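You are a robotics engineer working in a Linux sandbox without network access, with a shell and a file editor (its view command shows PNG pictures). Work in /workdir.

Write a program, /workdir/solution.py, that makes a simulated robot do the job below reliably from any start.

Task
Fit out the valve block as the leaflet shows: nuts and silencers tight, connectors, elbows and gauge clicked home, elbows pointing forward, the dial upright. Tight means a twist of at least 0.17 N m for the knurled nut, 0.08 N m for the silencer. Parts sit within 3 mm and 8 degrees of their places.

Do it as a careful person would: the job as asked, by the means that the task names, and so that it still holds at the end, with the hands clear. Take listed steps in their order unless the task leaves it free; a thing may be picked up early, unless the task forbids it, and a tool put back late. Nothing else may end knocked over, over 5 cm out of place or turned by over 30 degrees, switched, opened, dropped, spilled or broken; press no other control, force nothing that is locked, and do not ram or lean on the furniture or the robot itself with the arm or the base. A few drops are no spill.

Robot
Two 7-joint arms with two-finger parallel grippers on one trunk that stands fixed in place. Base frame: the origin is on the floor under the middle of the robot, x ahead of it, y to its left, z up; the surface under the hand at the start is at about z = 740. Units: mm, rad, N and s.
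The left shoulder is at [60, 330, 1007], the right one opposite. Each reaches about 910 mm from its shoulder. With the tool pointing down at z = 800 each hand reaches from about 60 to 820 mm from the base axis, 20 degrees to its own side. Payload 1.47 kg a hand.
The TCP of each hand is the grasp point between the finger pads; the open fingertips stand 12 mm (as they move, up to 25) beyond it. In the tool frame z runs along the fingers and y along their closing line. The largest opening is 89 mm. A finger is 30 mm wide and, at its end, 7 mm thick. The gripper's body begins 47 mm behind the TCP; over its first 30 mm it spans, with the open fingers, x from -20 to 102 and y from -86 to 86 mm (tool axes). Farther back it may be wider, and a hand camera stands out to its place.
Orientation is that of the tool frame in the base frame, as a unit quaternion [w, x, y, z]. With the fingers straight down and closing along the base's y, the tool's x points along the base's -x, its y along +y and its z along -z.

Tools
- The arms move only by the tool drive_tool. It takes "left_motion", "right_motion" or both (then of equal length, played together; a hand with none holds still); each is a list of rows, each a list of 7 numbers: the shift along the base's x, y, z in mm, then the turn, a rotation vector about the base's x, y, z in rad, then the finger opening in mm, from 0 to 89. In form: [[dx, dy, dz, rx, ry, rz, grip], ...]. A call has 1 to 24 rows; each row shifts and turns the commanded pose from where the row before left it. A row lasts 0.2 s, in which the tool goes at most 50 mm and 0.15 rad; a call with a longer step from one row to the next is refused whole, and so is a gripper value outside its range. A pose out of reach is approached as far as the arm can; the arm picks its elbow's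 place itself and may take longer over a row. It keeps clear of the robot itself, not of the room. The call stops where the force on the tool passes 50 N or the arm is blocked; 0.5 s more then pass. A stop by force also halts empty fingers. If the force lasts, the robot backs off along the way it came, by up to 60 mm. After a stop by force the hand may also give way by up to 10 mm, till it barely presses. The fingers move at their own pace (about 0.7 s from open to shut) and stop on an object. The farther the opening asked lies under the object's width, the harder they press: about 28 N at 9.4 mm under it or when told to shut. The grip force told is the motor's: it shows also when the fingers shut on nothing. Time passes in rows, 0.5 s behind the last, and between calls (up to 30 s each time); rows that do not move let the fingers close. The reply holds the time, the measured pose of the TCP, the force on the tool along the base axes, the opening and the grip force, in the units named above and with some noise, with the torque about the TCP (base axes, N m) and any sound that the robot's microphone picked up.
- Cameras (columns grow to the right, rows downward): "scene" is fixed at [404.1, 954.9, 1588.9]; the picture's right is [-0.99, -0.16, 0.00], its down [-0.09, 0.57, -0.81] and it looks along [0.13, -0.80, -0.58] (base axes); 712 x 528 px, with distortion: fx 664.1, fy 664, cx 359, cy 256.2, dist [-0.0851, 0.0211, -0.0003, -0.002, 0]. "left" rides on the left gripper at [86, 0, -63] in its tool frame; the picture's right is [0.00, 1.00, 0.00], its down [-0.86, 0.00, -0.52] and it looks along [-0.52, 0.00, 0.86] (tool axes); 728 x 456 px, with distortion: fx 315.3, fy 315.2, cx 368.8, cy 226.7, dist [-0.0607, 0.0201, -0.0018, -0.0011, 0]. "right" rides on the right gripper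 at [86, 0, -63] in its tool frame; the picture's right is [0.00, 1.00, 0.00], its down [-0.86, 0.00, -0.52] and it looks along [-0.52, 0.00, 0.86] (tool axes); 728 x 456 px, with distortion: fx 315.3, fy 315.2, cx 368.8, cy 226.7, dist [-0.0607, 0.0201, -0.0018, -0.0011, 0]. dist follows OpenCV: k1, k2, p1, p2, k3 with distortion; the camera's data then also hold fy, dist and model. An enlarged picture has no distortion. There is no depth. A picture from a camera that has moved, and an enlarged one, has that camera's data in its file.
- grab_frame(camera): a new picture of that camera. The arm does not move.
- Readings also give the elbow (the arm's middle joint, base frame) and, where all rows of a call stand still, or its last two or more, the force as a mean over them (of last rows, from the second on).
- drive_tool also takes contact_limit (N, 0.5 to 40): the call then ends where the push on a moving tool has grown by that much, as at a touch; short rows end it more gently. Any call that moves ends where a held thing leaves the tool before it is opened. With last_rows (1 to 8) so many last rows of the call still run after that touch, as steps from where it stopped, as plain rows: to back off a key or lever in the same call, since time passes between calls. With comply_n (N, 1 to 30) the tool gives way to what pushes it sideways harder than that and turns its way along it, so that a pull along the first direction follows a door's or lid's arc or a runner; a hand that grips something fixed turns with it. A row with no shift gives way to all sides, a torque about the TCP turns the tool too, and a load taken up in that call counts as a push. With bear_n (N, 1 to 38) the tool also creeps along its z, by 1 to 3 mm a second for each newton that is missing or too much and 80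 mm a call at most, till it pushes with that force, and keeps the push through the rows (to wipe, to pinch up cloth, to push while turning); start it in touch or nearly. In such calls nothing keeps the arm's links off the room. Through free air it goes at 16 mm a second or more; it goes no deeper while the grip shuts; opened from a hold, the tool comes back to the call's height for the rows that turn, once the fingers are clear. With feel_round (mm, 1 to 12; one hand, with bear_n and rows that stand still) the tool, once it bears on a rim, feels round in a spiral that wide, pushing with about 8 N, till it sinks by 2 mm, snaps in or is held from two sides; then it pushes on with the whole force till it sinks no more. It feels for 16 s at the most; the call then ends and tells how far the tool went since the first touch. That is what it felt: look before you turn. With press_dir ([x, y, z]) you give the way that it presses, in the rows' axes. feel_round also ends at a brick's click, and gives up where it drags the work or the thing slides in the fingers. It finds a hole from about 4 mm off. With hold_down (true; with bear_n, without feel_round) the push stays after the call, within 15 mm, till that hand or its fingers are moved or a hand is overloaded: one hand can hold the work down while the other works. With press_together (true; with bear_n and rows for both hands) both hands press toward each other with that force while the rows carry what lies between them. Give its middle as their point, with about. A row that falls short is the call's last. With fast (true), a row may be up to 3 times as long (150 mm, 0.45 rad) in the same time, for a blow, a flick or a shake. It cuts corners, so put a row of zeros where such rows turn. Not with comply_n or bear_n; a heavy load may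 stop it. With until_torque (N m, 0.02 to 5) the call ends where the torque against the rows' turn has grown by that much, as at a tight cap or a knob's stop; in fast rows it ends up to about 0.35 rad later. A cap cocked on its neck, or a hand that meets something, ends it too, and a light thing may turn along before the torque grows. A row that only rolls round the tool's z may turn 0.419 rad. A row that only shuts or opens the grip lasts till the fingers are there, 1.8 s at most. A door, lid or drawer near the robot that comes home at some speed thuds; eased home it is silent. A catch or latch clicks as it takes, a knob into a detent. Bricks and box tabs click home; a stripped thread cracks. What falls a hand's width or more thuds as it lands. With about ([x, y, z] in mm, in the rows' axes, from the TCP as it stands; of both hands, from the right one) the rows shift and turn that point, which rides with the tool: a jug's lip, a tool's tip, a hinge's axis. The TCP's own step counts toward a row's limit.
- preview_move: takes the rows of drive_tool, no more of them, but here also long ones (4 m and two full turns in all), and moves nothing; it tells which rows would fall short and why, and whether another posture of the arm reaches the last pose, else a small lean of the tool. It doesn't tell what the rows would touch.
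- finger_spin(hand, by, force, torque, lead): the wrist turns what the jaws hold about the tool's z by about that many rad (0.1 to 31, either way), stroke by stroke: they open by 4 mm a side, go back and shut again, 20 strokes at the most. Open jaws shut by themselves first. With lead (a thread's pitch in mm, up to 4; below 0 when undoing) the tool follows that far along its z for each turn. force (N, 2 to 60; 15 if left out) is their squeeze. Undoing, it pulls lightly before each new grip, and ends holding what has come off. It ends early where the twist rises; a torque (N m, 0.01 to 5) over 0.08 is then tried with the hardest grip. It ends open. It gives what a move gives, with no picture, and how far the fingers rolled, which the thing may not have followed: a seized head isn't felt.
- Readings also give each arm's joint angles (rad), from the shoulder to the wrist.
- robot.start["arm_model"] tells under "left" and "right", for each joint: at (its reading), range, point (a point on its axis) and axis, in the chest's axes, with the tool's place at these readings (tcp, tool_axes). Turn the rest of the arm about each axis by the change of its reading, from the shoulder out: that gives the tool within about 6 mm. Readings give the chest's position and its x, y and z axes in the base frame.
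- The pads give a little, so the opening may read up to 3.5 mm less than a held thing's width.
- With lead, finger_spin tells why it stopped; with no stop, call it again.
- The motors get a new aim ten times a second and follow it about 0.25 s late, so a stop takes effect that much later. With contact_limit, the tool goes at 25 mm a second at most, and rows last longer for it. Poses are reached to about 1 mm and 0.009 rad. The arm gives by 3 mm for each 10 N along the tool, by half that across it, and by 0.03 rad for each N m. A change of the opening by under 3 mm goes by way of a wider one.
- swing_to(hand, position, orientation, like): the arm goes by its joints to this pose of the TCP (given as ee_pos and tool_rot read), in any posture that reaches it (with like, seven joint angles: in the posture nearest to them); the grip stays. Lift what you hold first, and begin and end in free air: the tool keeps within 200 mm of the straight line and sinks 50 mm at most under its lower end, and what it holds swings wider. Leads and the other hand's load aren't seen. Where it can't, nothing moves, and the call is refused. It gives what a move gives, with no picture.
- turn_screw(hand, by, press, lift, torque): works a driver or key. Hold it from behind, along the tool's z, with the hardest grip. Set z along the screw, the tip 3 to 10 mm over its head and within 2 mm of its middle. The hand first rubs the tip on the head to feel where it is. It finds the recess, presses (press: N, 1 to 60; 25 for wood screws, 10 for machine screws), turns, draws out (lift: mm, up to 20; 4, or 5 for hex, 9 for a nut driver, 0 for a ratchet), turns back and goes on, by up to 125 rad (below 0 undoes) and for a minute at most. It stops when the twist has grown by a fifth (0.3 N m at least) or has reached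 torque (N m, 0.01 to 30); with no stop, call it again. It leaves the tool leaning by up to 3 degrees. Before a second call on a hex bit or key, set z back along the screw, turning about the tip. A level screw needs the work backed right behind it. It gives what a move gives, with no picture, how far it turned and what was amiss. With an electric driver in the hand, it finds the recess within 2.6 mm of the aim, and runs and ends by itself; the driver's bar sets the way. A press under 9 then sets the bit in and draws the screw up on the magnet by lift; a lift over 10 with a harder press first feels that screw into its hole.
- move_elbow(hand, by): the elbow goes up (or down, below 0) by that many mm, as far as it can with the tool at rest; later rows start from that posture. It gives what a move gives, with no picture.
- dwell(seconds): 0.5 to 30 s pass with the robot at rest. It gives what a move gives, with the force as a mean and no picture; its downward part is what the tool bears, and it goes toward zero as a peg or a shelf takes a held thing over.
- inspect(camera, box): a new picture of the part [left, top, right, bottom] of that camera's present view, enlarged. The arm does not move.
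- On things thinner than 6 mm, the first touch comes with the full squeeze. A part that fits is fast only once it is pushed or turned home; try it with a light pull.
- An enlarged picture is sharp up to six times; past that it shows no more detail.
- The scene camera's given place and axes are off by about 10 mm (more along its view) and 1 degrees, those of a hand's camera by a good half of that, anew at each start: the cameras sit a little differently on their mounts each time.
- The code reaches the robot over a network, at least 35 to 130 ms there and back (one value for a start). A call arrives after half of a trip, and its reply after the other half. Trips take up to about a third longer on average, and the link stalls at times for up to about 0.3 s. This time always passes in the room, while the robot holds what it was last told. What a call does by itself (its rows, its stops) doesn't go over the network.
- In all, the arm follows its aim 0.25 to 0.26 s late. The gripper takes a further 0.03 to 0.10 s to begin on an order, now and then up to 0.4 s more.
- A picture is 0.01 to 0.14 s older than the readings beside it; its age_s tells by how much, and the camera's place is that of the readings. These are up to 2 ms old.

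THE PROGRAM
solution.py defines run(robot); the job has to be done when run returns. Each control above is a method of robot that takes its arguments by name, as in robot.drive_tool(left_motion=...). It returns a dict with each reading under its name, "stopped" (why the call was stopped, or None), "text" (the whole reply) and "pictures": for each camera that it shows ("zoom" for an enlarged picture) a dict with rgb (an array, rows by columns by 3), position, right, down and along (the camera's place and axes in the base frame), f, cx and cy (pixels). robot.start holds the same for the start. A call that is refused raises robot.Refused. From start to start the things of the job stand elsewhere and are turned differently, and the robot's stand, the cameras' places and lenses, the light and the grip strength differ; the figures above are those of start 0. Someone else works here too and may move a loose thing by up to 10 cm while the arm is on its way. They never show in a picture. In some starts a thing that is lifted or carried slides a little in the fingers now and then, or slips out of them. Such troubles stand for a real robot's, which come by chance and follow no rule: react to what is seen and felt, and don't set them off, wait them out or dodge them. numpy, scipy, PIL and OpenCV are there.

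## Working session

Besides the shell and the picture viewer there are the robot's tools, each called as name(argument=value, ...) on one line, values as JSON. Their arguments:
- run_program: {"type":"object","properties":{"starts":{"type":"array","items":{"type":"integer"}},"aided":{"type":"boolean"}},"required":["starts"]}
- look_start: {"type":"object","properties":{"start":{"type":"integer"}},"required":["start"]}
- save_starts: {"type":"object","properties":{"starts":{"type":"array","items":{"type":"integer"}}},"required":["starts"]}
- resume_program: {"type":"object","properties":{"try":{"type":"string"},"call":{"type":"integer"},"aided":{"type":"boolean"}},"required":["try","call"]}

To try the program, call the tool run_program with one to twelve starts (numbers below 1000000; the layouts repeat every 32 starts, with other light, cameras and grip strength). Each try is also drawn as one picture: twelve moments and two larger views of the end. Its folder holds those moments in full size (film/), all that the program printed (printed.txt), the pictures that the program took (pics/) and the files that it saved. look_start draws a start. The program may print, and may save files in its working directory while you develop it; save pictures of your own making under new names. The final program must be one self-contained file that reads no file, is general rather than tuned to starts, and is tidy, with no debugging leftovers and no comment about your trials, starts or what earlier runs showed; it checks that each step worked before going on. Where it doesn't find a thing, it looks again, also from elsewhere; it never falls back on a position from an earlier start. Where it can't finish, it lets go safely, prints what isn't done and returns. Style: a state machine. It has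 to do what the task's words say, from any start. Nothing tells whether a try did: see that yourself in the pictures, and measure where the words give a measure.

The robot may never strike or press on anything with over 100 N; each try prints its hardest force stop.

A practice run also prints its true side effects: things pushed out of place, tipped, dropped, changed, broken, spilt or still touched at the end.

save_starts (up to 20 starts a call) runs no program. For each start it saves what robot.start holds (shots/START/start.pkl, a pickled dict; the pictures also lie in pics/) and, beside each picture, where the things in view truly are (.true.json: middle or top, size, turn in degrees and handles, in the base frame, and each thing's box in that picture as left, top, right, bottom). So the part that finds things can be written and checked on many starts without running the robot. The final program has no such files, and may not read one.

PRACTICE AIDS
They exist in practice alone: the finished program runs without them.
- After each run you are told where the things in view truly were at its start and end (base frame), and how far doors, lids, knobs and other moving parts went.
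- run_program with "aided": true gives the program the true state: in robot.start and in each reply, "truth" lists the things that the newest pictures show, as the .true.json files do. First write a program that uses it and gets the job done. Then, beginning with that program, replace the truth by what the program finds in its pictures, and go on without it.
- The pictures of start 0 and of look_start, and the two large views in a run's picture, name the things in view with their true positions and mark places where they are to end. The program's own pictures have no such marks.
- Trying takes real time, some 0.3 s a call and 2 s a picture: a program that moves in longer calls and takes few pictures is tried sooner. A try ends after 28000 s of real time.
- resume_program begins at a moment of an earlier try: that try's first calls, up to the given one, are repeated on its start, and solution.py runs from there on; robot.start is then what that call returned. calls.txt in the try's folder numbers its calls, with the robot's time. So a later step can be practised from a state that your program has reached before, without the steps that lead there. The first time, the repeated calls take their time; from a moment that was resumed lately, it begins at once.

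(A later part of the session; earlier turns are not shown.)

View /workdir/tmp/m.png

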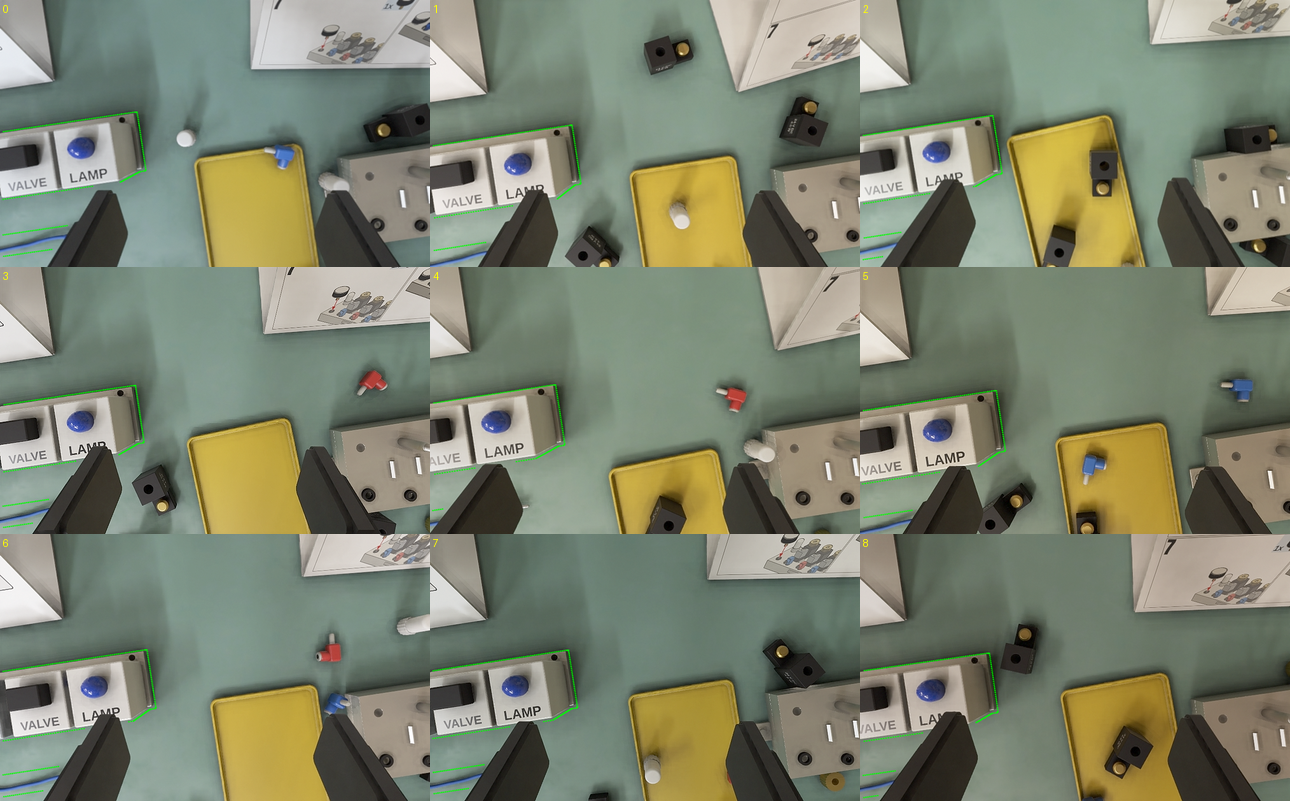

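```bash
cd /workdir && ls && wc -l solution.py && tail -60 solution.py && cat build.sh
```

```text
__pycache__
build.sh
data
log.txt
mont.py
pics
runs
shots
solution.py
src
start0
tmp
2808 solution.py
            if name=='inspect': return r
            h=kw.get('hand') or ('left' if 'left_motion' in kw else 'right'); j=_J[0]; a=j.pilot.arms[h=='left']
            w,x,y,z=r[h+'_tool_rot']; T=a.origin@frame(Rotation.from_quat([x,y,z,w]).as_matrix(),r[h+'_ee_pos'])
            L=[l for l in r['text'].split('\n') if l and not l.startswith(('left_','right_','chest','t:','right joints','left joints','stopped'))]
            opts={k:v for k,v in kw.items() if k in('contact_limit','bear_n','feel_round','by','until_torque','torque')}
            rel='' if j.held is None or j.goal is None else 'rel %s'%((T@j.held)[:3,3]-j.goal[:3,3])
            log('   ',_N[0],name[:5],h[0],opts or '','t%.0f'%r['t'],T[:3,3].round(1),rel,'F',np.array(r[h+'_contact_force']),'Tz',r[h+'_ft_torque'][2],'w',r[h+'_width'],'q',np.round(r[h+'_joint angles'],1),'room %.0f'%j.pilot.arm_room(a,np.array([r[h+'_joint angles']]))[0],'STOP '+re.sub(r'stopped in | \(.* hand\)|the force on the tool changed.*','',r['stopped']) if r['stopped'] else '','| '+' / '.join(L) if L else '')
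            return r
        return f
def _wrap(name):
    f=getattr(Job,name)
    def g(s):
        log('#',name,s.seat,'call',_N[0],'cpu %.0f'%time.process_time())
        _S[0]=name; r=f(s)
        if name=='read':
            log('parts',[(p.kind.name,p.heart.round().tolist(),round(float(p.merit),2)) for p in s.world.parts]); log('colours',[q.kind.name for q in s.seats[14:18]])
        if name=='examine' and r==s.approach:
            m=s.move; l=[np.degrees(math.acos(np.clip(-(P@m.tool)[2,2],-1,1))) for P in (s.part.pose,m.goal)]
            log('  part',s.part.heart,'tilt %.0f'%np.degrees(math.acos(min(1,s.part.pose[2,2]))),s.part.level,s.part.agreement,s.part.support,'move',m.arm.hand,m.purpose,m.width,m.gaps,'lean',np.round(l),'tool',m.tool[:3,3],'goal',m.goal[:3,3])
        if name in('read','choose','finish','recover'):
            pickle.dump(dict(ev=_EV,start={k:v for k,v in s.pilot.arms[0].robot.start.items() if k!='pictures'},base=s.pilot.arms[0].base,drifts=[(inverse(a.base)@a.origin)[:3,3] for a in s.pilot.arms],mounts=[a.mount for a in s.pilot.arms],tints=[a.tint for a in s.pilot.arms],leaflet=s.world.leaflet,trays=s.world.trays),open('ev.pkl','wb'))
        return r
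    setattr(Job,name,g)
for _n in STATES: _wrap(_n)
_pic=Arm.picture
def _picture(s,t,span):
    v=_pic(s,t,span); v.call=_N[0]; j=_J[0]
    _EV.append(dict(what='view',call=v.call,hand=s.hand,told=v.told,reading=v.reading,f=v.focal,c=v.middle,opening=v.opening,parts=[(p.kind.name,p.pose,p.level,bool(p.seat)) for p in j.world.parts],seat=str(j.seat)))
    log('    pic',v.call,s.hand[0],'eye',v.eye.round(),'at',np.round(t)); return v
Arm.picture=_picture
_fit=fit_edges
def fit_edges(shape,guess,views,reaches,spread,count=300,blockers=(),in_hand=False):
    f=_fit(shape,guess,views,reaches,spread,count,blockers,in_hand); j=_J[0]
    if j.seats and count!=120 and hasattr(views[0],'call') and (f.support>0.6 or _S[0] not in('examine','search','recover')):
        name=next((k.name for k in KINDS.values() if k.shape is shape),'fixture'); R=views[0].tool[:3,:3] if in_hand else np.eye(3)
        at=apply(inverse(guess),j.goal[:3,3]) if shape is FIXTURE and j.goal is not None else shape.centre
        _EV.append(dict(what='fit',calls=[v.call for v in views],name=name,guess=guess,pose=f.pose,support=f.support,in_hand=in_hand,width=j.move and j.move.width))
        log('    fit',name,'hand' if in_hand else len(views),f.support,f.in_sight,(apply(f.pose,at)-apply(guess,at))@R,np.degrees(turn_of(f.pose@inverse(guess))@R))
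    return f
def run(robot):
    j=Job.__new__(Job); _J.append(j); j.__init__(Spy(robot))
    try: j.run()
    except Exception: log(traceback.format_exc()); _print(traceback.format_exc()[-600:])
    _print('t %.0f cpu %.0f calls %d'%(_N[1],time.process_time(),_N[0]),'effort',{str(k)[4:].replace(' at y = ',''):v for k,v in j.effort.items() if v>2},'left',[str(q)[4:] for q in j.seats if not q.part])
_MAXSB=3; _MAXC=260
_START=int(os.getcwd().split('start')[-1]) if 'start' in os.getcwd() else 0
SQUEEZE={28:5,60:4,92:7}.get(_START,5)
_read=Job.read
def _only(s):
    r=_read(s)
    s.seats=[s.seats[k] for k in {28:[0],30:[2],31:[15,17]}[_START%32]]
    if _START%32==31: s.seats=s.seats[1:]; s.trail=[min(s.world.loose(s.seats[0].kind),key=lambda p:p.heart[1]).heart]
    return r
Job.read=_only
_ti=Job.turn_in
def _turn_in(s,*a,**k):
    p=s.arm.pose; r=_ti(s,*a,**k); log('    turned',turn_of(s.arm.pose@inverse(p))[2])
    if r: s.arm.rest(3)
    return r
Job.turn_in=_turn_in
#!/bin/sh
cd /workdir
cat src/[a-w]_*.py > solution.py
if [ "$1" != final ]; then
  echo "STATES='$(grep -oP '^    def \K\w+(?=\(self\):)' src/p_job.py | grep -vxE 'run|arm|load|slanted|height|check_hold|let_go|leave_here' | tr '\n' ' ')'.split()" >> solution.py
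  cat src/xdev.py >> solution.py
  [ -n "$1" ] && echo "$1" >> solution.py
fi
python -c "import solution" && wc -l solution.py
```

run_program(starts=[28,60,92,30,31])

```text
start 28: the program ran to its end; ended at 319 s after 189 calls; force stops 0; side effects: none; picture: runs/035_start28/film.png
truly, at the start (base frame, mm): solenoid coil middle [640.0, -22.0, 757.0], turned 124.0 degrees; solenoid coil middle [820.0, -82.0, 757.0], turned -67.0 degrees; solenoid coil middle [798.0, -174.0, 757.0], turned 168.0 degrees; solenoid coil middle [658.0, 94.0, 761.0], turned -67.0 degrees; knurled nut middle [505.0, -311.0, 746.0], turned -108.0 degrees; coil connector middle [680.0, -469.0, 758.0], turned -98.0 degrees; blue elbow middle [486.0, -195.0, 747.0], turned -148.0 degrees; knurled nut middle [792.0, -318.0, 746.0], turned -120.0 degrees; coil connector middle [643.0, -560.0, 754.0], turned 90.0 degrees; red elbow middle [514.0, -21.0, 747.0], turned 118.0 degrees; knurled nut middle [656.0, -354.0, 746.0], turned 67.0 degrees; coil connector middle [642.0, -141.0, 754.0], turned 42.0 degrees; blue elbow middle [519.0, 81.0, 747.0], turned 19.0 degrees; knurled nut middle [723.0, -545.0, 746.0], turned -136.0 degrees; coil connector middle [483.0, -403.0, 754.0], turned -153.0 degrees; red elbow middle [488.0, -120.0, 747.0], turned -166.0 degrees
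truly, at the end (base frame, mm): solenoid coil middle [640.0, -22.0, 757.0], turned 124.0 degrees; solenoid coil middle [569.0, -218.0, 777.0], turned -7.0 degrees; solenoid coil middle [798.0, -174.0, 757.0], turned 168.0 degrees; solenoid coil middle [658.0, 94.0, 761.0], turned -67.0 degrees; knurled nut middle [505.0, -311.0, 746.0], turned -108.0 degrees; coil connector middle [680.0, -469.0, 758.0], turned -98.0 degrees; blue elbow middle [486.0, -195.0, 747.0], turned -148.0 degrees; knurled nut middle [792.0, -318.0, 746.0], turned -120.0 degrees; coil connector middle [643.0, -560.0, 754.0], turned 90.0 degrees; red elbow middle [514.0, -21.0, 747.0], turned 118.0 degrees; knurled nut middle [656.0, -354.0, 746.0], turned 67.0 degrees; coil connector middle [642.0, -141.0, 754.0], turned 42.0 degrees; blue elbow middle [519.0, 81.0, 747.0], turned 19.0 degrees; knurled nut middle [723.0, -545.0, 746.0], turned -136.0 degrees; coil connector middle [483.0, -403.0, 754.0], turned -153.0 degrees; red elbow middle [488.0, -120.0, 747.0], turned -166.0 degrees
t 319 cpu 18 calls 189 effort {'silencer130': 3} left []

start 60: the program ran to its end; ended at 334 s after 197 calls; force stops 0; side effects: none; picture: runs/035_start60/film.png
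truly, at the start (base frame, mm): solenoid coil middle [640.0, -22.0, 757.0], turned 124.0 degrees; solenoid coil middle [820.0, -83.0, 757.0], turned -67.0 degrees; solenoid coil middle [798.0, -174.0, 757.0], turned 168.0 degrees; solenoid coil middle [658.0, 93.0, 761.0], turned -67.0 degrees; knurled nut middle [504.0, -312.0, 746.0], turned -108.0 degrees; coil connector middle [680.0, -469.0, 758.0], turned -98.0 degrees; blue elbow middle [485.0, -195.0, 747.0], turned -148.0 degrees; knurled nut middle [792.0, -319.0, 746.0], turned -120.0 degrees; coil connector middle [643.0, -560.0, 754.0], turned 90.0 degrees; red elbow middle [514.0, -22.0, 747.0], turned 118.0 degrees; knurled nut middle [656.0, -354.0, 746.0], turned 67.0 degrees; coil connector middle [642.0, -141.0, 754.0], turned 42.0 degrees; blue elbow middle [520.0, 81.0, 747.0], turned 19.0 degrees; knurled nut middle [723.0, -545.0, 746.0], turned -137.0 degrees; coil connector middle [482.0, -403.0, 754.0], turned -153.0 degrees; red elbow middle [488.0, -121.0, 747.0], turned -166.0 degrees
truly, at the end (base frame, mm): solenoid coil middle [640.0, -22.0, 757.0], turned 124.0 degrees; solenoid coil middle [570.0, -218.0, 777.0], turned -7.0 degrees; solenoid coil middle [798.0, -174.0, 757.0], turned 168.0 degrees; solenoid coil middle [658.0, 93.0, 761.0], turned -67.0 degrees; knurled nut middle [504.0, -312.0, 746.0], turned -108.0 degrees; coil connector middle [680.0, -469.0, 758.0], turned -98.0 degrees; blue elbow middle [485.0, -195.0, 747.0], turned -148.0 degrees; knurled nut middle [792.0, -319.0, 746.0], turned -120.0 degrees; coil connector middle [643.0, -560.0, 754.0], turned 90.0 degrees; red elbow middle [514.0, -22.0, 747.0], turned 118.0 degrees; knurled nut middle [656.0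, -354.0, 746.0], turned 67.0 degrees; coil connector middle [642.0, -141.0, 754.0], turned 42.0 degrees; blue elbow middle [520.0, 81.0, 747.0], turned 19.0 degrees; knurled nut middle [723.0, -545.0, 746.0], turned -137.0 degrees; coil connector middle [482.0, -403.0, 754.0], turned -153.0 degrees; red elbow middle [488.0, -121.0, 747.0], turned -166.0 degrees
t 334 cpu 18 calls 197 effort {'silencer130': 3} left []

start 92: the program ran to its end; ended at 330 s after 186 calls; force stops 0; side effects: none; picture: runs/035_start92/film.png
truly, at the start (base frame, mm): solenoid coil middle [640.0, -22.0, 757.0], turned 124.0 degrees; solenoid coil middle [820.0, -83.0, 757.0], turned -67.0 degrees; solenoid coil middle [798.0, -174.0, 757.0], turned 168.0 degrees; solenoid coil middle [658.0, 93.0, 761.0], turned -67.0 degrees; knurled nut middle [504.0, -312.0, 746.0], turned -108.0 degrees; coil connector middle [680.0, -469.0, 758.0], turned -98.0 degrees; blue elbow middle [485.0, -195.0, 747.0], turned -148.0 degrees; knurled nut middle [792.0, -319.0, 746.0], turned -120.0 degrees; coil connector middle [643.0, -560.0, 754.0], turned 90.0 degrees; red elbow middle [514.0, -22.0, 747.0], turned 118.0 degrees; knurled nut middle [656.0, -354.0, 746.0], turned 67.0 degrees; coil connector middle [642.0, -141.0, 754.0], turned 42.0 degrees; blue elbow middle [520.0, 81.0, 747.0], turned 19.0 degrees; knurled nut middle [723.0, -545.0, 746.0], turned -137.0 degrees; coil connector middle [482.0, -403.0, 754.0], turned -153.0 degrees; red elbow middle [488.0, -121.0, 747.0], turned -166.0 degrees
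truly, at the end (base frame, mm): solenoid coil middle [640.0, -22.0, 757.0], turned 124.0 degrees; solenoid coil middle [569.0, -219.0, 777.0], turned -7.0 degrees; solenoid coil middle [798.0, -174.0, 757.0], turned 168.0 degrees; solenoid coil middle [658.0, 93.0, 761.0], turned -67.0 degrees; knurled nut middle [504.0, -312.0, 746.0], turned -108.0 degrees; coil connector middle [680.0, -469.0, 758.0], turned -98.0 degrees; blue elbow middle [485.0, -195.0, 747.0], turned -148.0 degrees; knurled nut middle [792.0, -319.0, 746.0], turned -120.0 degrees; coil connector middle [643.0, -560.0, 754.0], turned 90.0 degrees; red elbow middle [514.0, -22.0, 747.0], turned 118.0 degrees; knurled nut middle [656.0, -354.0, 746.0], turned 67.0 degrees; coil connector middle [642.0, -141.0, 754.0], turned 42.0 degrees; blue elbow middle [520.0, 81.0, 747.0], turned 19.0 degrees; knurled nut middle [723.0, -545.0, 746.0], turned -137.0 degrees; coil connector middle [482.0, -403.0, 754.0], turned -153.0 degrees; red elbow middle [488.0, -121.0, 747.0], turned -166.0 degrees
t 330 cpu 17 calls 186 effort {'silencer130': 3} left []

start 30: the program ran to its end; ended at 157 s after 90 calls; force stops 0; side effects: none; picture: runs/035_start30/film.png
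truly, at the start (base frame, mm): solenoid coil middle [707.0, 194.0, 757.0], turned -30.0 degrees; solenoid coil middle [493.0, 83.0, 757.0], turned -149.0 degrees; solenoid coil middle [642.0, 158.0, 757.0], turned -164.0 degrees; solenoid coil middle [764.0, -109.0, 757.0], turned 57.0 degrees; knurled nut middle [589.0, -197.0, 746.0], turned -83.0 degrees; coil connector middle [566.0, -416.0, 758.0], turned 70.0 degrees; blue elbow middle [800.0, 71.0, 751.0], turned 153.0 degrees; knurled nut middle [448.0, -146.0, 746.0], turned -17.0 degrees; coil connector middle [435.0, -192.0, 754.0], turned -54.0 degrees; red elbow middle [451.0, -391.0, 747.0], turned -141.0 degrees; knurled nut middle [746.0, -320.0, 746.0], turned 1.0 degrees; coil connector middle [738.0, -215.0, 754.0], turned 18.0 degrees; blue elbow middle [457.0, 196.0, 747.0], turned 130.0 degrees; knurled nut middle [612.0, -576.0, 746.0], turned -110.0 degrees; coil connector middle [764.0, -564.0, 754.0], turned -43.0 degrees; red elbow middle [438.0, -35.0, 747.0], turned 180.0 degrees
truly, at the end (base frame, mm): solenoid coil middle [707.0, 194.0, 757.0], turned -30.0 degrees; solenoid coil middle [493.0, 83.0, 757.0], turned -149.0 degrees; solenoid coil middle [642.0, 158.0, 757.0], turned -164.0 degrees; solenoid coil middle [685.0, -108.0, 787.0], turned -89.0 degrees; knurled nut middle [589.0, -197.0, 746.0], turned -83.0 degrees; coil connector middle [566.0, -416.0, 758.0], turned 70.0 degrees; blue elbow middle [800.0, 71.0, 751.0], turned 153.0 degrees; knurled nut middle [448.0, -146.0, 746.0], turned -17.0 degrees; coil connector middle [435.0, -192.0, 754.0], turned -54.0 degrees; red elbow middle [451.0, -391.0, 747.0], turned -141.0 degrees; knurled nut middle [746.0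, -320.0, 746.0], turned 1.0 degrees; coil connector middle [738.0, -215.0, 754.0], turned 18.0 degrees; blue elbow middle [457.0, 196.0, 747.0], turned 130.0 degrees; knurled nut middle [612.0, -576.0, 746.0], turned -110.0 degrees; coil connector middle [764.0, -564.0, 754.0], turned -43.0 degrees; red elbow middle [438.0, -35.0, 747.0], turned 180.0 degrees
t 157 cpu 15 calls 90 effort {} left []

start 31: the program ran to its end; ended at 188 s after 119 calls; force stops 0; side effects: none; picture: runs/035_start31/film.png
truly, at the start (base frame, mm): solenoid coil middle [480.0, -130.0, 757.0], turned -5.0 degrees; solenoid coil middle [656.0, 231.0, 757.0], turned -80.0 degrees; solenoid coil middle [693.0, -155.0, 757.0], turned 144.0 degrees; solenoid coil middle [695.0, -77.0, 757.0], turned 111.0 degrees; knurled nut middle [481.0, -207.0, 746.0], turned 143.0 degrees; coil connector middle [495.0, -456.0, 754.0], turned 7.0 degrees; blue elbow middle [335.0, -254.0, 747.0], turned -107.0 degrees; knurled nut middle [432.0, -466.0, 746.0], turned -172.0 degrees; coil connector middle [552.0, -263.0, 757.0], turned 134.0 degrees; red elbow middle [545.0, 128.0, 751.0], turned -119.0 degrees; knurled nut middle [448.0, -369.0, 750.0], turned -54.0 degrees; coil connector middle [449.0, -323.0, 758.0], turned 14.0 degrees; blue elbow middle [400.0, -319.0, 750.0], turned -60.0 degrees; knurled nut middle [639.0, -262.0, 746.0], turned 87.0 degrees; coil connector middle [356.0, -395.0, 754.0], turned 83.0 degrees; red elbow middle [695.0, -274.0, 747.0], turned 30.0 degrees
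truly, at the end (base frame, mm): solenoid coil middle [480.0, -130.0, 757.0], turned -5.0 degrees; solenoid coil middle [656.0, 231.0, 757.0], turned -80.0 degrees; solenoid coil middle [693.0, -155.0, 757.0], turned 144.0 degrees; solenoid coil middle [695.0, -77.0, 757.0], turned 111.0 degrees; knurled nut middle [481.0, -207.0, 746.0], turned 143.0 degrees; coil connector middle [495.0, -456.0, 754.0], turned 7.0 degrees; blue elbow middle [335.0, -254.0, 747.0], turned -107.0 degrees; knurled nut middle [432.0, -466.0, 746.0], turned -172.0 degrees; coil connector middle [552.0, -263.0, 757.0], turned 134.0 degrees; red elbow middle [528.0, -171.0, 778.0], turned -91.0 degrees; knurled nut middle [448.0, -369.0, 750.0], turned -54.0 degrees; coil connector middle [449.0, -323.0, 758.0], turned 14.0 degrees; blue elbow middle [400.0, -319.0, 750.0], turned -60.0 degrees; knurled nut middle [639.0, -262.0, 746.0], turned 87.0 degrees; coil connector middle [356.0, -395.0, 754.0], turned 83.0 degrees; red elbow middle [771.0, -295.0, 747.0], turned 30.0 degrees
t 188 cpu 18 calls 119 effort {'red elbow-81': 5} left []
```

```bash
cd /workdir && ls runs | tail -12 && grep -v "^    fit\|^    pic" runs/035_start28/log.txt | cut -c1-250 | tail -130
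```

```text
033_start28
033_start29
033_start30
033_start31
033_start44
033_start46
033_start55
035_start28
035_start30
035_start31
035_start60
035_start92
# release the silencer at y = 130 call 82 cpu 15
    83 drive r  t127 [-158.3  130.7   28.3]  F [0.  0.2 0.6] Tz 0.00 w 29.40 q [ 0.5  0.5  0.   1.8 -0.   0.8 -0. ] room 158  
    84 drive r {'contact_limit': 15} t129 [-157.1  130.9   58.1]  F [0.2 0.2 0.5] Tz 0.01 w 29.40 q [ 0.5  0.5  0.   1.8 -0.   0.9 -0. ] room 158  
    85 swing r  t130 [-157.   130.8   75.2]  F [ 0.9 -1.3  0.2] Tz 0.01 w 29.40 q [ 0.5  0.5  0.   1.8 -0.   0.9 -0. ] room 158  
# choose the silencer at y = 130 call 85 cpu 15
# examine the silencer at y = 130 call 85 cpu 15
    86 drive r  t131 [-156.8  130.9   75.5]  F [-0.7  0.5 -0.2] Tz 0.00 w 88.80 q [ 0.5  0.5  0.   1.8 -0.   0.9 -0. ] room 158  
    87 swing r  t132 [-146.6  140.6   96.6]  F [-0.4 -0.3  0.3] Tz 0.01 w 88.80 q [ 0.5  0.5  0.   1.7 -0.   1.  -0.4] room 158  
    89 swing r  t135 [-145.5  131.3   96. ]  F [ 0.3 -0.5  0.5] Tz -0.01 w 88.80 q [ 0.5  0.5  0.   1.7 -0.   1.   1.2] room 124  
  part [-150.38  135.27    5.69] tilt 0 True 0.49 0.91 move right fit 18.00 (6.0, 6.0) lean [15. 15.] tool [-3.59  2.07 38.45] goal [ 28. 130.   0.]
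# approach the silencer at y = 130 call 90 cpu 17
    91 drive r  t138 [-145.5  131.2   96. ]  F [ 0.3  0.  -0.3] Tz 0.01 w 29.60 q [ 0.5  0.5 -0.   1.7 -0.   1.   1.2] room 123  
    92 swing r  t139 [-154.   137.3   72.5]  F [-0.4  0.1  0.7] Tz -0.01 w 29.60 q [ 0.6  0.4 -0.   1.9 -0.3  0.7  1.4] room 115  
    93 swing r  t140 [-153.5  137.4   59.6]  F [ 0.4 -0.3 -0.4] Tz -0.03 w 29.60 q [ 0.6  0.5 -0.   1.9 -0.4  0.7  1.4] room 115  
    95 swing r  t141 [-153.8  137.3   59.5]  F [ 0.2  1.  -0.1] Tz 0.03 w 29.60 q [ 0.6  0.5 -0.   1.9 -0.4  0.7  1.4] room 115  
# grasp the silencer at y = 130 call 95 cpu 17
    96 drive r {'contact_limit': 5} t143 [-154.3  136.6   29.1]  F [-1.5 -0.4  0. ] Tz 0.00 w 29.60 q [ 0.6  0.5 -0.   1.9 -0.4  0.6  1.4] room 114  
    97 drive r  t144 [-154.2  136.7   29.2]  F [-0.2 -0.3  0.1] Tz -0.02 w 18.10 q [ 0.6  0.5 -0.   1.9 -0.4  0.6  1.4] room 114  
# carry the silencer at y = 130 call 97 cpu 17
    98 drive r {'contact_limit': 15} t145 [-153.2  137.9   41.6] rel [-178.04    5.84    2.58] F [-1.3 -0.1  0.4] Tz -0.02 w 18.10 q [ 0.6  0.5 -0.   1.9 -0.4  0.7  1.4] room 114  
    99 drive r  t150 [-19.6 111.4  56.7] rel [-48.6  -18.78  17.55] F [ 0.6 -0.1 -1.2] Tz 0.01 w 18.10 q [ 0.1  0.8  0.4  1.3 -0.2  0.9 -0.3] room 157  
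    100 drive r  t153 [ 26.7 127.2  61.2] rel [-0.1   0.85 22.18] F [-0.7 -0.1 -1.3] Tz -0.01 w 18.10 q [ 0.1  1.1  0.5  0.9 -0.3  1.  -0.9] room 157  
    101 swing r  t154 [ 27.  126.2  61.1] rel [ 0.2  -0.15 22.08] F [-0.1 -0.6  0. ] Tz 0.01 w 18.10 q [ 0.1  1.1  0.5  0.9 -0.3  1.  -0.9] room 157  
# aim the silencer at y = 130 call 101 cpu 17
# lower the silencer at y = 130 call 102 cpu 17
    103 swing r  t154 [ 27.5 126.3  50.1] rel [ 0.83 -0.41 10.72] F [-0.1 -0.4  0.6] Tz 0.00 w 18.10 q [ 0.1  1.1  0.5  0.9 -0.3  1.  -0.9] room 157  
    104 swing r  t155 [ 27.2 126.4  49.6] rel [ 0.52 -0.31 10.22] F [ 0.6  0.2 -0.6] Tz 0.00 w 18.10 q [ 0.1  1.1  0.5  0.9 -0.3  1.  -0.9] room 157  
    105 swing r  t156 [ 27.2 126.4  49.7] rel [ 0.52 -0.31 10.32] F [ 0.6 -1.1  0.1] Tz -0.01 w 18.10 q [ 0.1  1.1  0.5  0.9 -0.3  1.  -0.9] room 157  
    106 swing r  t157 [ 26.2 126.6  49.1] rel [-0.48 -0.11  9.72] F [-0.2  0.4 -0.3] Tz 0.02 w 18.10 q [ 0.1  1.1  0.5  1.  -0.3  1.  -0.9] room 155  
    107 drive r {'contact_limit': 4} t158 [ 26.5 126.3  43.4] rel [-0.19 -0.41  4.02] F [ 0.5 -2.3  0.7] Tz 0.00 w 18.10 q [ 0.1  1.1  0.5  1.  -0.3  1.  -0.9] room 149 STOP row 5:  
# screw the silencer at y = 130 call 107 cpu 17
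    108 drive r {'bear_n': 5} t162 [ 24.  132.4  43. ] rel [ 0.3  -0.32  3.65] F [-0.1 -2.8  4.4] Tz -0.01 w 18.10 q [ 0.5  1.  -0.1  1.  -0.2  1.   1. ] room 128  
    turned -1.79
# ratchet the silencer at y = 130 call 108 cpu 17
    109 drive r  t163 [ 23.9 132.4  42.8]  F [ 0.   0.5 -1. ] Tz 0.02 w 29.70 q [ 0.5  1.  -0.1  1.  -0.2  1.   1. ] room 128  
    110 drive r {'contact_limit': 10} t166 [ 25.6 128.3  38.8]  F [-0.2 -0.4 -0.8] Tz -0.01 w 29.70 q [ 0.1  1.1  0.5  1.  -0.2  1.  -0.9] room 146  
    111 swing r  t167 [ 26.8 126.6  43.2]  F [ 0.  -0.8 -0.2] Tz 0.02 w 29.70 q [ 0.1  1.1  0.5  1.  -0.2  1.  -0.9] room 150  
    112 drive r  t168 [ 26.6 126.3  43.2]  F [-0.4  0.1 -0.5] Tz 0.00 w 18.00 q [ 0.1  1.1  0.5  1.  -0.2  1.  -0.9] room 150  
    113 drive r {'until_torque': 0.13} t172 [ 24.3 132.8  43. ]  F [ 0.2 -2.2  1.5] Tz -0.02 w 18.00 q [ 0.5  1.  -0.1  1.  -0.1  1.   1. ] room 129  
    turned -1.80
    114 drive r  t173 [ 23.2 133.3  43. ]  F [-0.8  0.2 -0.7] Tz 0.02 w 29.90 q [ 0.5  1.  -0.1  1.  -0.1  1.   1. ] room 129  
    115 drive r {'contact_limit': 10} t177 [ 25.4 126.6  42.9]  F [0.  0.3 0.3] Tz -0.01 w 29.90 q [ 0.1  1.1  0.5  1.  -0.2  1.  -0.9] room 149  
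    116 swing r  t178 [ 26.5 126.4  43.2]  F [0.2 1.1 0.2] Tz 0.01 w 29.90 q [ 0.1  1.1  0.5  1.  -0.2  1.  -0.9] room 149  
    117 drive r  t179 [ 26.8 126.3  43.2]  F [-0.1  0.3  0.4] Tz -0.04 w 17.70 q [ 0.1  1.1  0.5  1.  -0.2  1.  -0.9] room 150  
    118 drive r {'until_torque': 0.13} t183 [ 23.9 132.5  42.7]  F [ 2.5  2.  -0.1] Tz 0.03 w 17.70 q [ 0.5  1.  -0.1  1.  -0.1  1.   1. ] room 129  
    turned -1.80
    119 drive r  t184 [ 23.1 132.5  42.8]  F [-0.6  0.3  0.2] Tz 0.00 w 30.10 q [ 0.5  1.  -0.1  1.  -0.1  1.   1. ] room 129  
    120 drive r {'contact_limit': 10} t188 [ 26.  126.3  41.9]  F [ 0.2 -0.4 -0.6] Tz -0.01 w 30.10 q [ 0.1  1.1  0.4  1.  -0.2  1.  -0.9] room 147  
    121 swing r  t188 [ 27.  126.8  42.8]  F [-0.2 -0.5  0.1] Tz -0.02 w 30.10 q [ 0.1  1.1  0.4  1.  -0.2  1.  -0.9] room 149  
    122 drive r  t190 [ 26.9 126.8  42.6]  F [-0.2 -0.5 -0.3] Tz 0.02 w 18.10 q [ 0.1  1.1  0.4  1.  -0.2  1.  -0.9] room 150  
    123 drive r {'until_torque': 0.13} t194 [ 24.8 132.2  42.3]  F [3.2 2.2 0.5] Tz 0.00 w 18.10 q [ 0.5  1.  -0.2  1.  -0.1  1.   1. ] room 129  
    turned -1.80
    124 drive r  t195 [ 23.5 131.7  42.3]  F [ 0.1  0.7 -0.3] Tz 0.01 w 29.70 q [ 0.5  1.  -0.2  1.  -0.1  1.   1. ] room 129  
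    125 drive r {'contact_limit': 10} t198 [ 26.5 127.6  42.1]  F [0.  0.3 0.1] Tz 0.01 w 29.70 q [ 0.1  1.1  0.4  1.  -0.2  1.  -0.9] room 148  
    126 swing r  t198 [ 26.7 126.4  41.8]  F [ 0.2  0.3 -0.2] Tz -0.03 w 29.70 q [ 0.1  1.1  0.4  1.  -0.2  1.  -0.9] room 148  
    127 drive r  t200 [ 26.8 126.5  41.9]  F [0.7 0.1 0. ] Tz 0.01 w 18.40 q [ 0.1  1.1  0.4  1.  -0.2  1.  -0.9] room 149  
    128 drive r {'until_torque': 0.13} t204 [ 24.6 132.5  41.8]  F [3.7 0.8 0.4] Tz 0.00 w 18.40 q [ 0.5  1.  -0.2  1.  -0.1  1.   1. ] room 129  
    turned -1.80
    129 drive r  t205 [ 23.4 132.3  42.4]  F [ 0.7 -1.  -1. ] Tz -0.01 w 29.30 q [ 0.5  1.  -0.2  1.  -0.1  1.   1. ] room 130  
    130 drive r {'contact_limit': 10} t208 [ 26.4 125.7  42.3]  F [-0.5 -0.1 -0.9] Tz 0.00 w 30.30 q [ 0.1  1.1  0.4  1.  -0.2  1.  -0.9] room 149  
    131 swing r  t209 [ 26.2 126.7  42. ]  F [ 0.3 -0.5  0.2] Tz -0.02 w 29.90 q [ 0.1  1.1  0.4  1.  -0.2  1.  -0.9] room 148  
    132 drive r  t210 [ 26.8 127.1  41.8]  F [-0.1  0.5  0.3] Tz 0.01 w 17.80 q [ 0.1  1.1  0.4  1.  -0.2  1.  -0.9] room 149  
    133 drive r {'until_torque': 0.13} t214 [ 25.  132.4  41.9]  F [ 0.9 -1.6  0. ] Tz -0.03 w 17.50 q [ 0.5  1.  -0.2  1.  -0.1  1.   1. ] room 130  
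    turned -1.80
    134 drive r  t215 [ 23.7 133.3  41.8]  F [-0.3 -0.2 -0.8] Tz 0.00 w 29.90 q [ 0.5  1.  -0.2  1.  -0.1  1.   1. ] room 129  
    135 drive r {'contact_limit': 10} t218 [ 26.7 127.   41.1]  F [-0.4 -0.7 -0.3] Tz 0.00 w 29.90 q [ 0.1  1.1  0.4  1.  -0.2  1.  -0.9] room 148  
    136 drive r  t220 [ 27.  127.3  41.9]  F [-0.2  0.7  0. ] Tz -0.04 w 17.30 q [ 0.1  1.1  0.4  1.  -0.2  1.  -0.9] room 148  
    137 drive r {'until_torque': 0.13} t224 [ 25.  131.9  41.6]  F [ 3.4 -2.4  0.3] Tz -0.01 w 17.30 q [ 0.5  1.  -0.2  1.  -0.1  1.   1. ] room 129  
    turned -1.80
    138 drive r  t225 [ 25.  132.1  41.6]  F [ 0.   0.4 -0.3] Tz -0.02 w 30.00 q [ 0.5  1.  -0.2  1.  -0.1  1.   1. ] room 129  
    139 drive r {'contact_limit': 10} t228 [ 27.4 126.5  41.7]  F [-0.3 -0.8 -0.5] Tz -0.01 w 30.00 q [ 0.1  1.1  0.4  0.9 -0.2  1.  -0.9] room 149  
    140 swing r  t229 [ 27.2 126.8  41.4]  F [ 0.8 -0.7  0. ] Tz -0.03 w 30.00 q [ 0.1  1.1  0.4  0.9 -0.2  1.  -0.9] room 148  
    141 drive r  t230 [ 26.9 126.9  41.5]  F [-0.5  0.2 -0.2] Tz 0.05 w 17.80 q [ 0.1  1.1  0.4  0.9 -0.2  1.  -0.9] room 149  
    142 drive r {'until_torque': 0.13} t234 [ 24.6 132.2  41.3]  F [2.9 0.6 0.3] Tz 0.02 w 17.80 q [ 0.5  1.  -0.2  1.  -0.1  1.   1. ] room 130  
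    turned -1.80
    143 drive r  t235 [ 24.5 132.2  41.3]  F [ 0.4 -0.1  0.2] Tz 0.00 w 29.50 q [ 0.5  1.  -0.2  1.  -0.1  1.   1. ] room 130  
    144 drive r {'contact_limit': 10} t238 [ 26.  127.3  41.9]  F [-0.5  0.3  0.2] Tz -0.02 w 29.50 q [ 0.1  1.1  0.4  1.  -0.1  1.  -0.9] room 149  
    145 swing r  t239 [ 27.3 127.1  41.4]  F [0.5 1.2 0.1] Tz -0.02 w 29.50 q [ 0.1  1.1  0.4  1.  -0.1  1.  -0.9] room 147  
    146 swing r  t240 [ 25.9 126.9  40.7]  F [ 0.5  0.9 -0.4] Tz 0.01 w 29.50 q [ 0.1  1.1  0.4  1.  -0.1  1.  -0.9] room 148  
    147 swing r  t241 [ 27.5 126.1  42.5]  F [0.4 0.6 0.1] Tz 0.04 w 29.50 q [ 0.1  1.1  0.4  1.  -0.1  1.  -0.9] room 149  
    148 drive r  t242 [ 26.7 126.3  41.4]  F [-0.2  0.2  0. ] Tz -0.01 w 18.00 q [ 0.1  1.1  0.4  1.  -0.1  1.  -0.9] room 148  
    149 drive r {'until_torque': 0.13} t246 [ 24.3 132.6  41.3]  F [ 4.   0.1 -0.5] Tz 0.02 w 18.00 q [ 0.5  1.  -0.2  1.  -0.1  1.   1. ] room 130  
    turned -1.80
    150 drive r  t247 [ 23.5 133.   41.6]  F [ 0.9 -0.5  0.3] Tz 0.00 w 29.50 q [ 0.5  1.  -0.2  1.  -0.1  1.   1. ] room 130  
    151 drive r {'contact_limit': 10} t250 [ 26.1 125.9  41.3]  F [ 0.7 -0.7 -0.6] Tz 0.00 w 29.50 q [ 0.1  1.1  0.4  1.  -0.1  1.  -0.9] room 148  
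    152 swing r  t251 [ 27.4 126.5  41.4]  F [ 0.1 -0.4 -0.2] Tz -0.01 w 29.50 q [ 0.1  1.1  0.4  1.  -0.1  1.  -0.9] room 148  
    153 swing r  t252 [ 27.2 126.5  41.2]  F [ 0.6 -0.1 -0.3] Tz -0.02 w 29.50 q [ 0.1  1.1  0.4  1.  -0.1  1.  -0.9] room 148  
    154 drive r  t254 [ 26.6 126.8  40.8]  F [-0.2 -0.7 -0.9] Tz 0.00 w 17.80 q [ 0.1  1.1  0.4  1.  -0.1  1.  -0.9] room 148  
    155 drive r {'until_torque': 0.13} t258 [ 24.5 132.3  40.4]  F [ 3.7 -0.7 -0.1] Tz 0.03 w 17.80 q [ 0.5  1.  -0.2  1.  -0.1  1.   1. ] room 130  
    turned -1.80
    156 drive r  t260 [ 23.3 133.   41. ]  F [ 0.5 -0.6 -0.3] Tz -0.05 w 29.80 q [ 0.5  1.  -0.2  1.  -0.   1.   1. ] room 130  
    157 drive r {'contact_limit': 10} t263 [ 26.4 127.3  41.3]  F [-0.4 -0.3 -0.2] Tz 0.00 w 29.80 q [ 0.1  1.1  0.4  1.  -0.1  1.  -0.9] room 148  
    158 swing r  t264 [ 27.1 127.1  41. ]  F [-0.3 -0.3  0.1] Tz 0.00 w 29.80 q [ 0.1  1.1  0.4  0.9 -0.1  1.  -0.9] room 148  
    159 drive r  t265 [ 27.1 127.   41.2]  F [ 0.8 -0.6  1. ] Tz 0.01 w 17.50 q [ 0.1  1.1  0.4  0.9 -0.1  1.  -0.9] room 148  
    160 drive r {'until_torque': 0.13} t269 [ 24.7 132.1  40.9]  F [ 3.6 -0.4  0.2] Tz -0.02 w 17.50 q [ 0.6  1.  -0.2  1.  -0.   1.   1. ] room 130  
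    turned -1.80
    161 drive r  t270 [ 23.5 133.   40.6]  F [ 0.6 -0.5 -0.4] Tz 0.00 w 29.90 q [ 0.5  1.  -0.2  1.  -0.   1.   1. ] room 130  
    162 drive r {'contact_limit': 10} t273 [ 27.  127.1  40.2]  F [-0.5 -0.6 -0.2] Tz -0.01 w 29.90 q [ 0.1  1.1  0.4  1.  -0.1  1.  -0.9] room 147  
    163 drive r  t274 [ 26.9 126.9  41.6]  F [-1.   0.3  1.5] Tz 0.01 w 17.80 q [ 0.1  1.1  0.4  1.  -0.1  1.  -0.9] room 148  
    164 drive r {'until_torque': 0.13} t278 [ 24.7 132.4  41.5]  F [ 0.6 -2.2  1.9] Tz -0.04 w 17.80 q [ 0.6  1.  -0.2  1.  -0.   1.   1. ] room 131  
    turned -1.80
    165 drive r  t279 [ 24.  132.9  40.5]  F [ 0.4  0.6 -0.5] Tz 0.01 w 30.40 q [ 0.6  1.  -0.2  1.  -0.   1.   1. ] room 130  
    166 drive r {'contact_limit': 10} t283 [ 26.7 127.1  41.7]  F [ 0.6 -0.2  0.6] Tz 0.02 w 30.40 q [ 0.1  1.1  0.4  0.9 -0.1  1.  -0.9] room 149  
    167 drive r  t284 [ 26.9 127.2  41.8]  F [ 0.9 -0.4 -0.2] Tz -0.01 w 17.90 q [ 0.1  1.1  0.4  0.9 -0.1  1.  -0.9] room 148  
    168 drive r {'until_torque': 0.13} t288 [ 24.7 132.1  41.6]  F [ 0.9 -2.2 -0.2] Tz -0.03 w 17.90 q [ 0.5  1.  -0.2  1.  -0.   1.   1. ] room 131  
    turned -1.80
    169 drive r  t289 [ 24.4 133.3  41.5]  F [0.7 0.3 0.1] Tz -0.03 w 29.60 q [ 0.5  1.  -0.2  1.  -0.   1.   1. ] room 131  
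    170 drive r {'contact_limit': 10} t292 [ 27.6 127.5  42.2]  F [-1.2  0.1 -0.8] Tz -0.02 w 29.60 q [ 0.1  1.1  0.4  0.9 -0.1  1.  -0.9] room 149  
    171 swing r  t293 [ 27.2 127.   41.6]  F [-0.7  0.2  0.6] Tz 0.01 w 29.60 q [ 0.1  1.1  0.4  0.9 -0.1  1.  -0.9] room 148  
    172 drive r  t294 [ 26.9 127.1  41.2]  F [-0.5 -0.8  0. ] Tz -0.02 w 17.50 q [ 0.1  1.1  0.4  0.9 -0.1  1.  -0.9] room 147  
    173 drive r {'until_torque': 0.13} t298 [ 24.4 131.6  40.8]  F [ 0.2  0.3 -0.2] Tz -0.13 w 17.50 q [ 0.5  1.  -0.2  1.1 -0.1  0.9  0.8] room 139 STOP row 17: the torque grew by the amount asked; the commanded pose is now the measured one 
    turned -1.60
    174 drive r  t299 [ 24.4 131.6  40.8]  F [ 0.7  0.5 -0.2] Tz -0.05 w 17.50 q [ 0.5  1.  -0.2  1.1 -0.1  0.9  0.8] room 139  
    175 drive r  t300 [ 24.4 131.6  40.8]  F [-0.1  0.2  0.5] Tz 0.03 w 29.80 q [ 0.5  1.  -0.2  1.1 -0.1  0.9  0.8] room 139  
    176 drive r {'contact_limit': 10} t303 [ 27.  126.8  41.1]  F [ 0.1  0.2 -0.3] Tz 0.00 w 29.80 q [ 0.1  1.1  0.4  1.  -0.1  1.  -0.9] room 147  
    177 drive r  t304 [ 26.7 126.6  41. ]  F [ 0.2 -0.7 -0.6] Tz 0.00 w 18.10 q [ 0.1  1.1  0.4  1.  -0.1  1.  -0.9] room 147  
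    178 drive r {'until_torque': 0.13} t305 [ 26.6 126.6  40.9]  F [ 0.8 -0.2  0.2] Tz -0.08 w 18.10 q [ 0.1  1.1  0.4  1.  -0.1  1.  -0.9] room 147 STOP row 3: the torque grew by the amount asked; the commanded pose is now the measured one 
    turned -0.03
    179 drive r  t306 [ 26.6 126.6  40.9]  F [-0.1  0.7  0.1] Tz -0.01 w 18.10 q [ 0.1  1.1  0.4  1.  -0.1  1.  -0.9] room 147  
    180 drive r  t308 [ 26.6 126.6  40.9]  F [0.8 0.2 0.7] Tz -0.01 w 29.90 q [ 0.1  1.1  0.4  1.  -0.1  1.  -0.9] room 148  
# check the silencer at y = 130 call 180 cpu 18
    181 drive r {'contact_limit': 15} t309 [ 27.3 126.2  69.5]  F [-0.3  0.   0.9] Tz 0.02 w 29.90 q [ 0.1  1.   0.4  0.9 -0.1  1.  -0.9] room 157  
    182 swing r  t310 [ 27.2 126.3  74.9]  F [-0.2  0.6  0.1] Tz -0.02 w 29.90 q [ 0.1  1.   0.4  0.9 -0.1  1.1 -0.9] room 157  
    183 drive r  t311 [ 27.1 126.3  74.6]  F [-0.7 -0.2 -0.2] Tz 0.04 w 88.90 q [ 0.1  1.   0.4  0.9 -0.1  1.1 -0.9] room 157  
# choose the silencer at y = 130 call 184 cpu 18
# review None call 184 cpu 18
    185 swing r  t314 [-37.4  75.4 156.8]  F [-0.6  0.7 -0.2] Tz -0.01 w 88.90 q [ 0.3  0.7  0.   1.1 -0.   1.3 -2.7] room 124  
    187 swing r  t316 [-38.1 -62.6 157.1]  F [-0.5  0.5  0.5] Tz 0.00 w 88.90 q [ 0.1  0.6  0.   1.4 -0.   1.2 -2.9] room 116  
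# finish None call 188 cpu 18
    189 swing r  t319 [-449.3 -171.   312.4]  F [-0.1 -0.8  0.2] Tz -0.03 w 88.90 q [-0.1 -0.9 -0.   2.4 -0.   1.6 -2.4] room 118  
```

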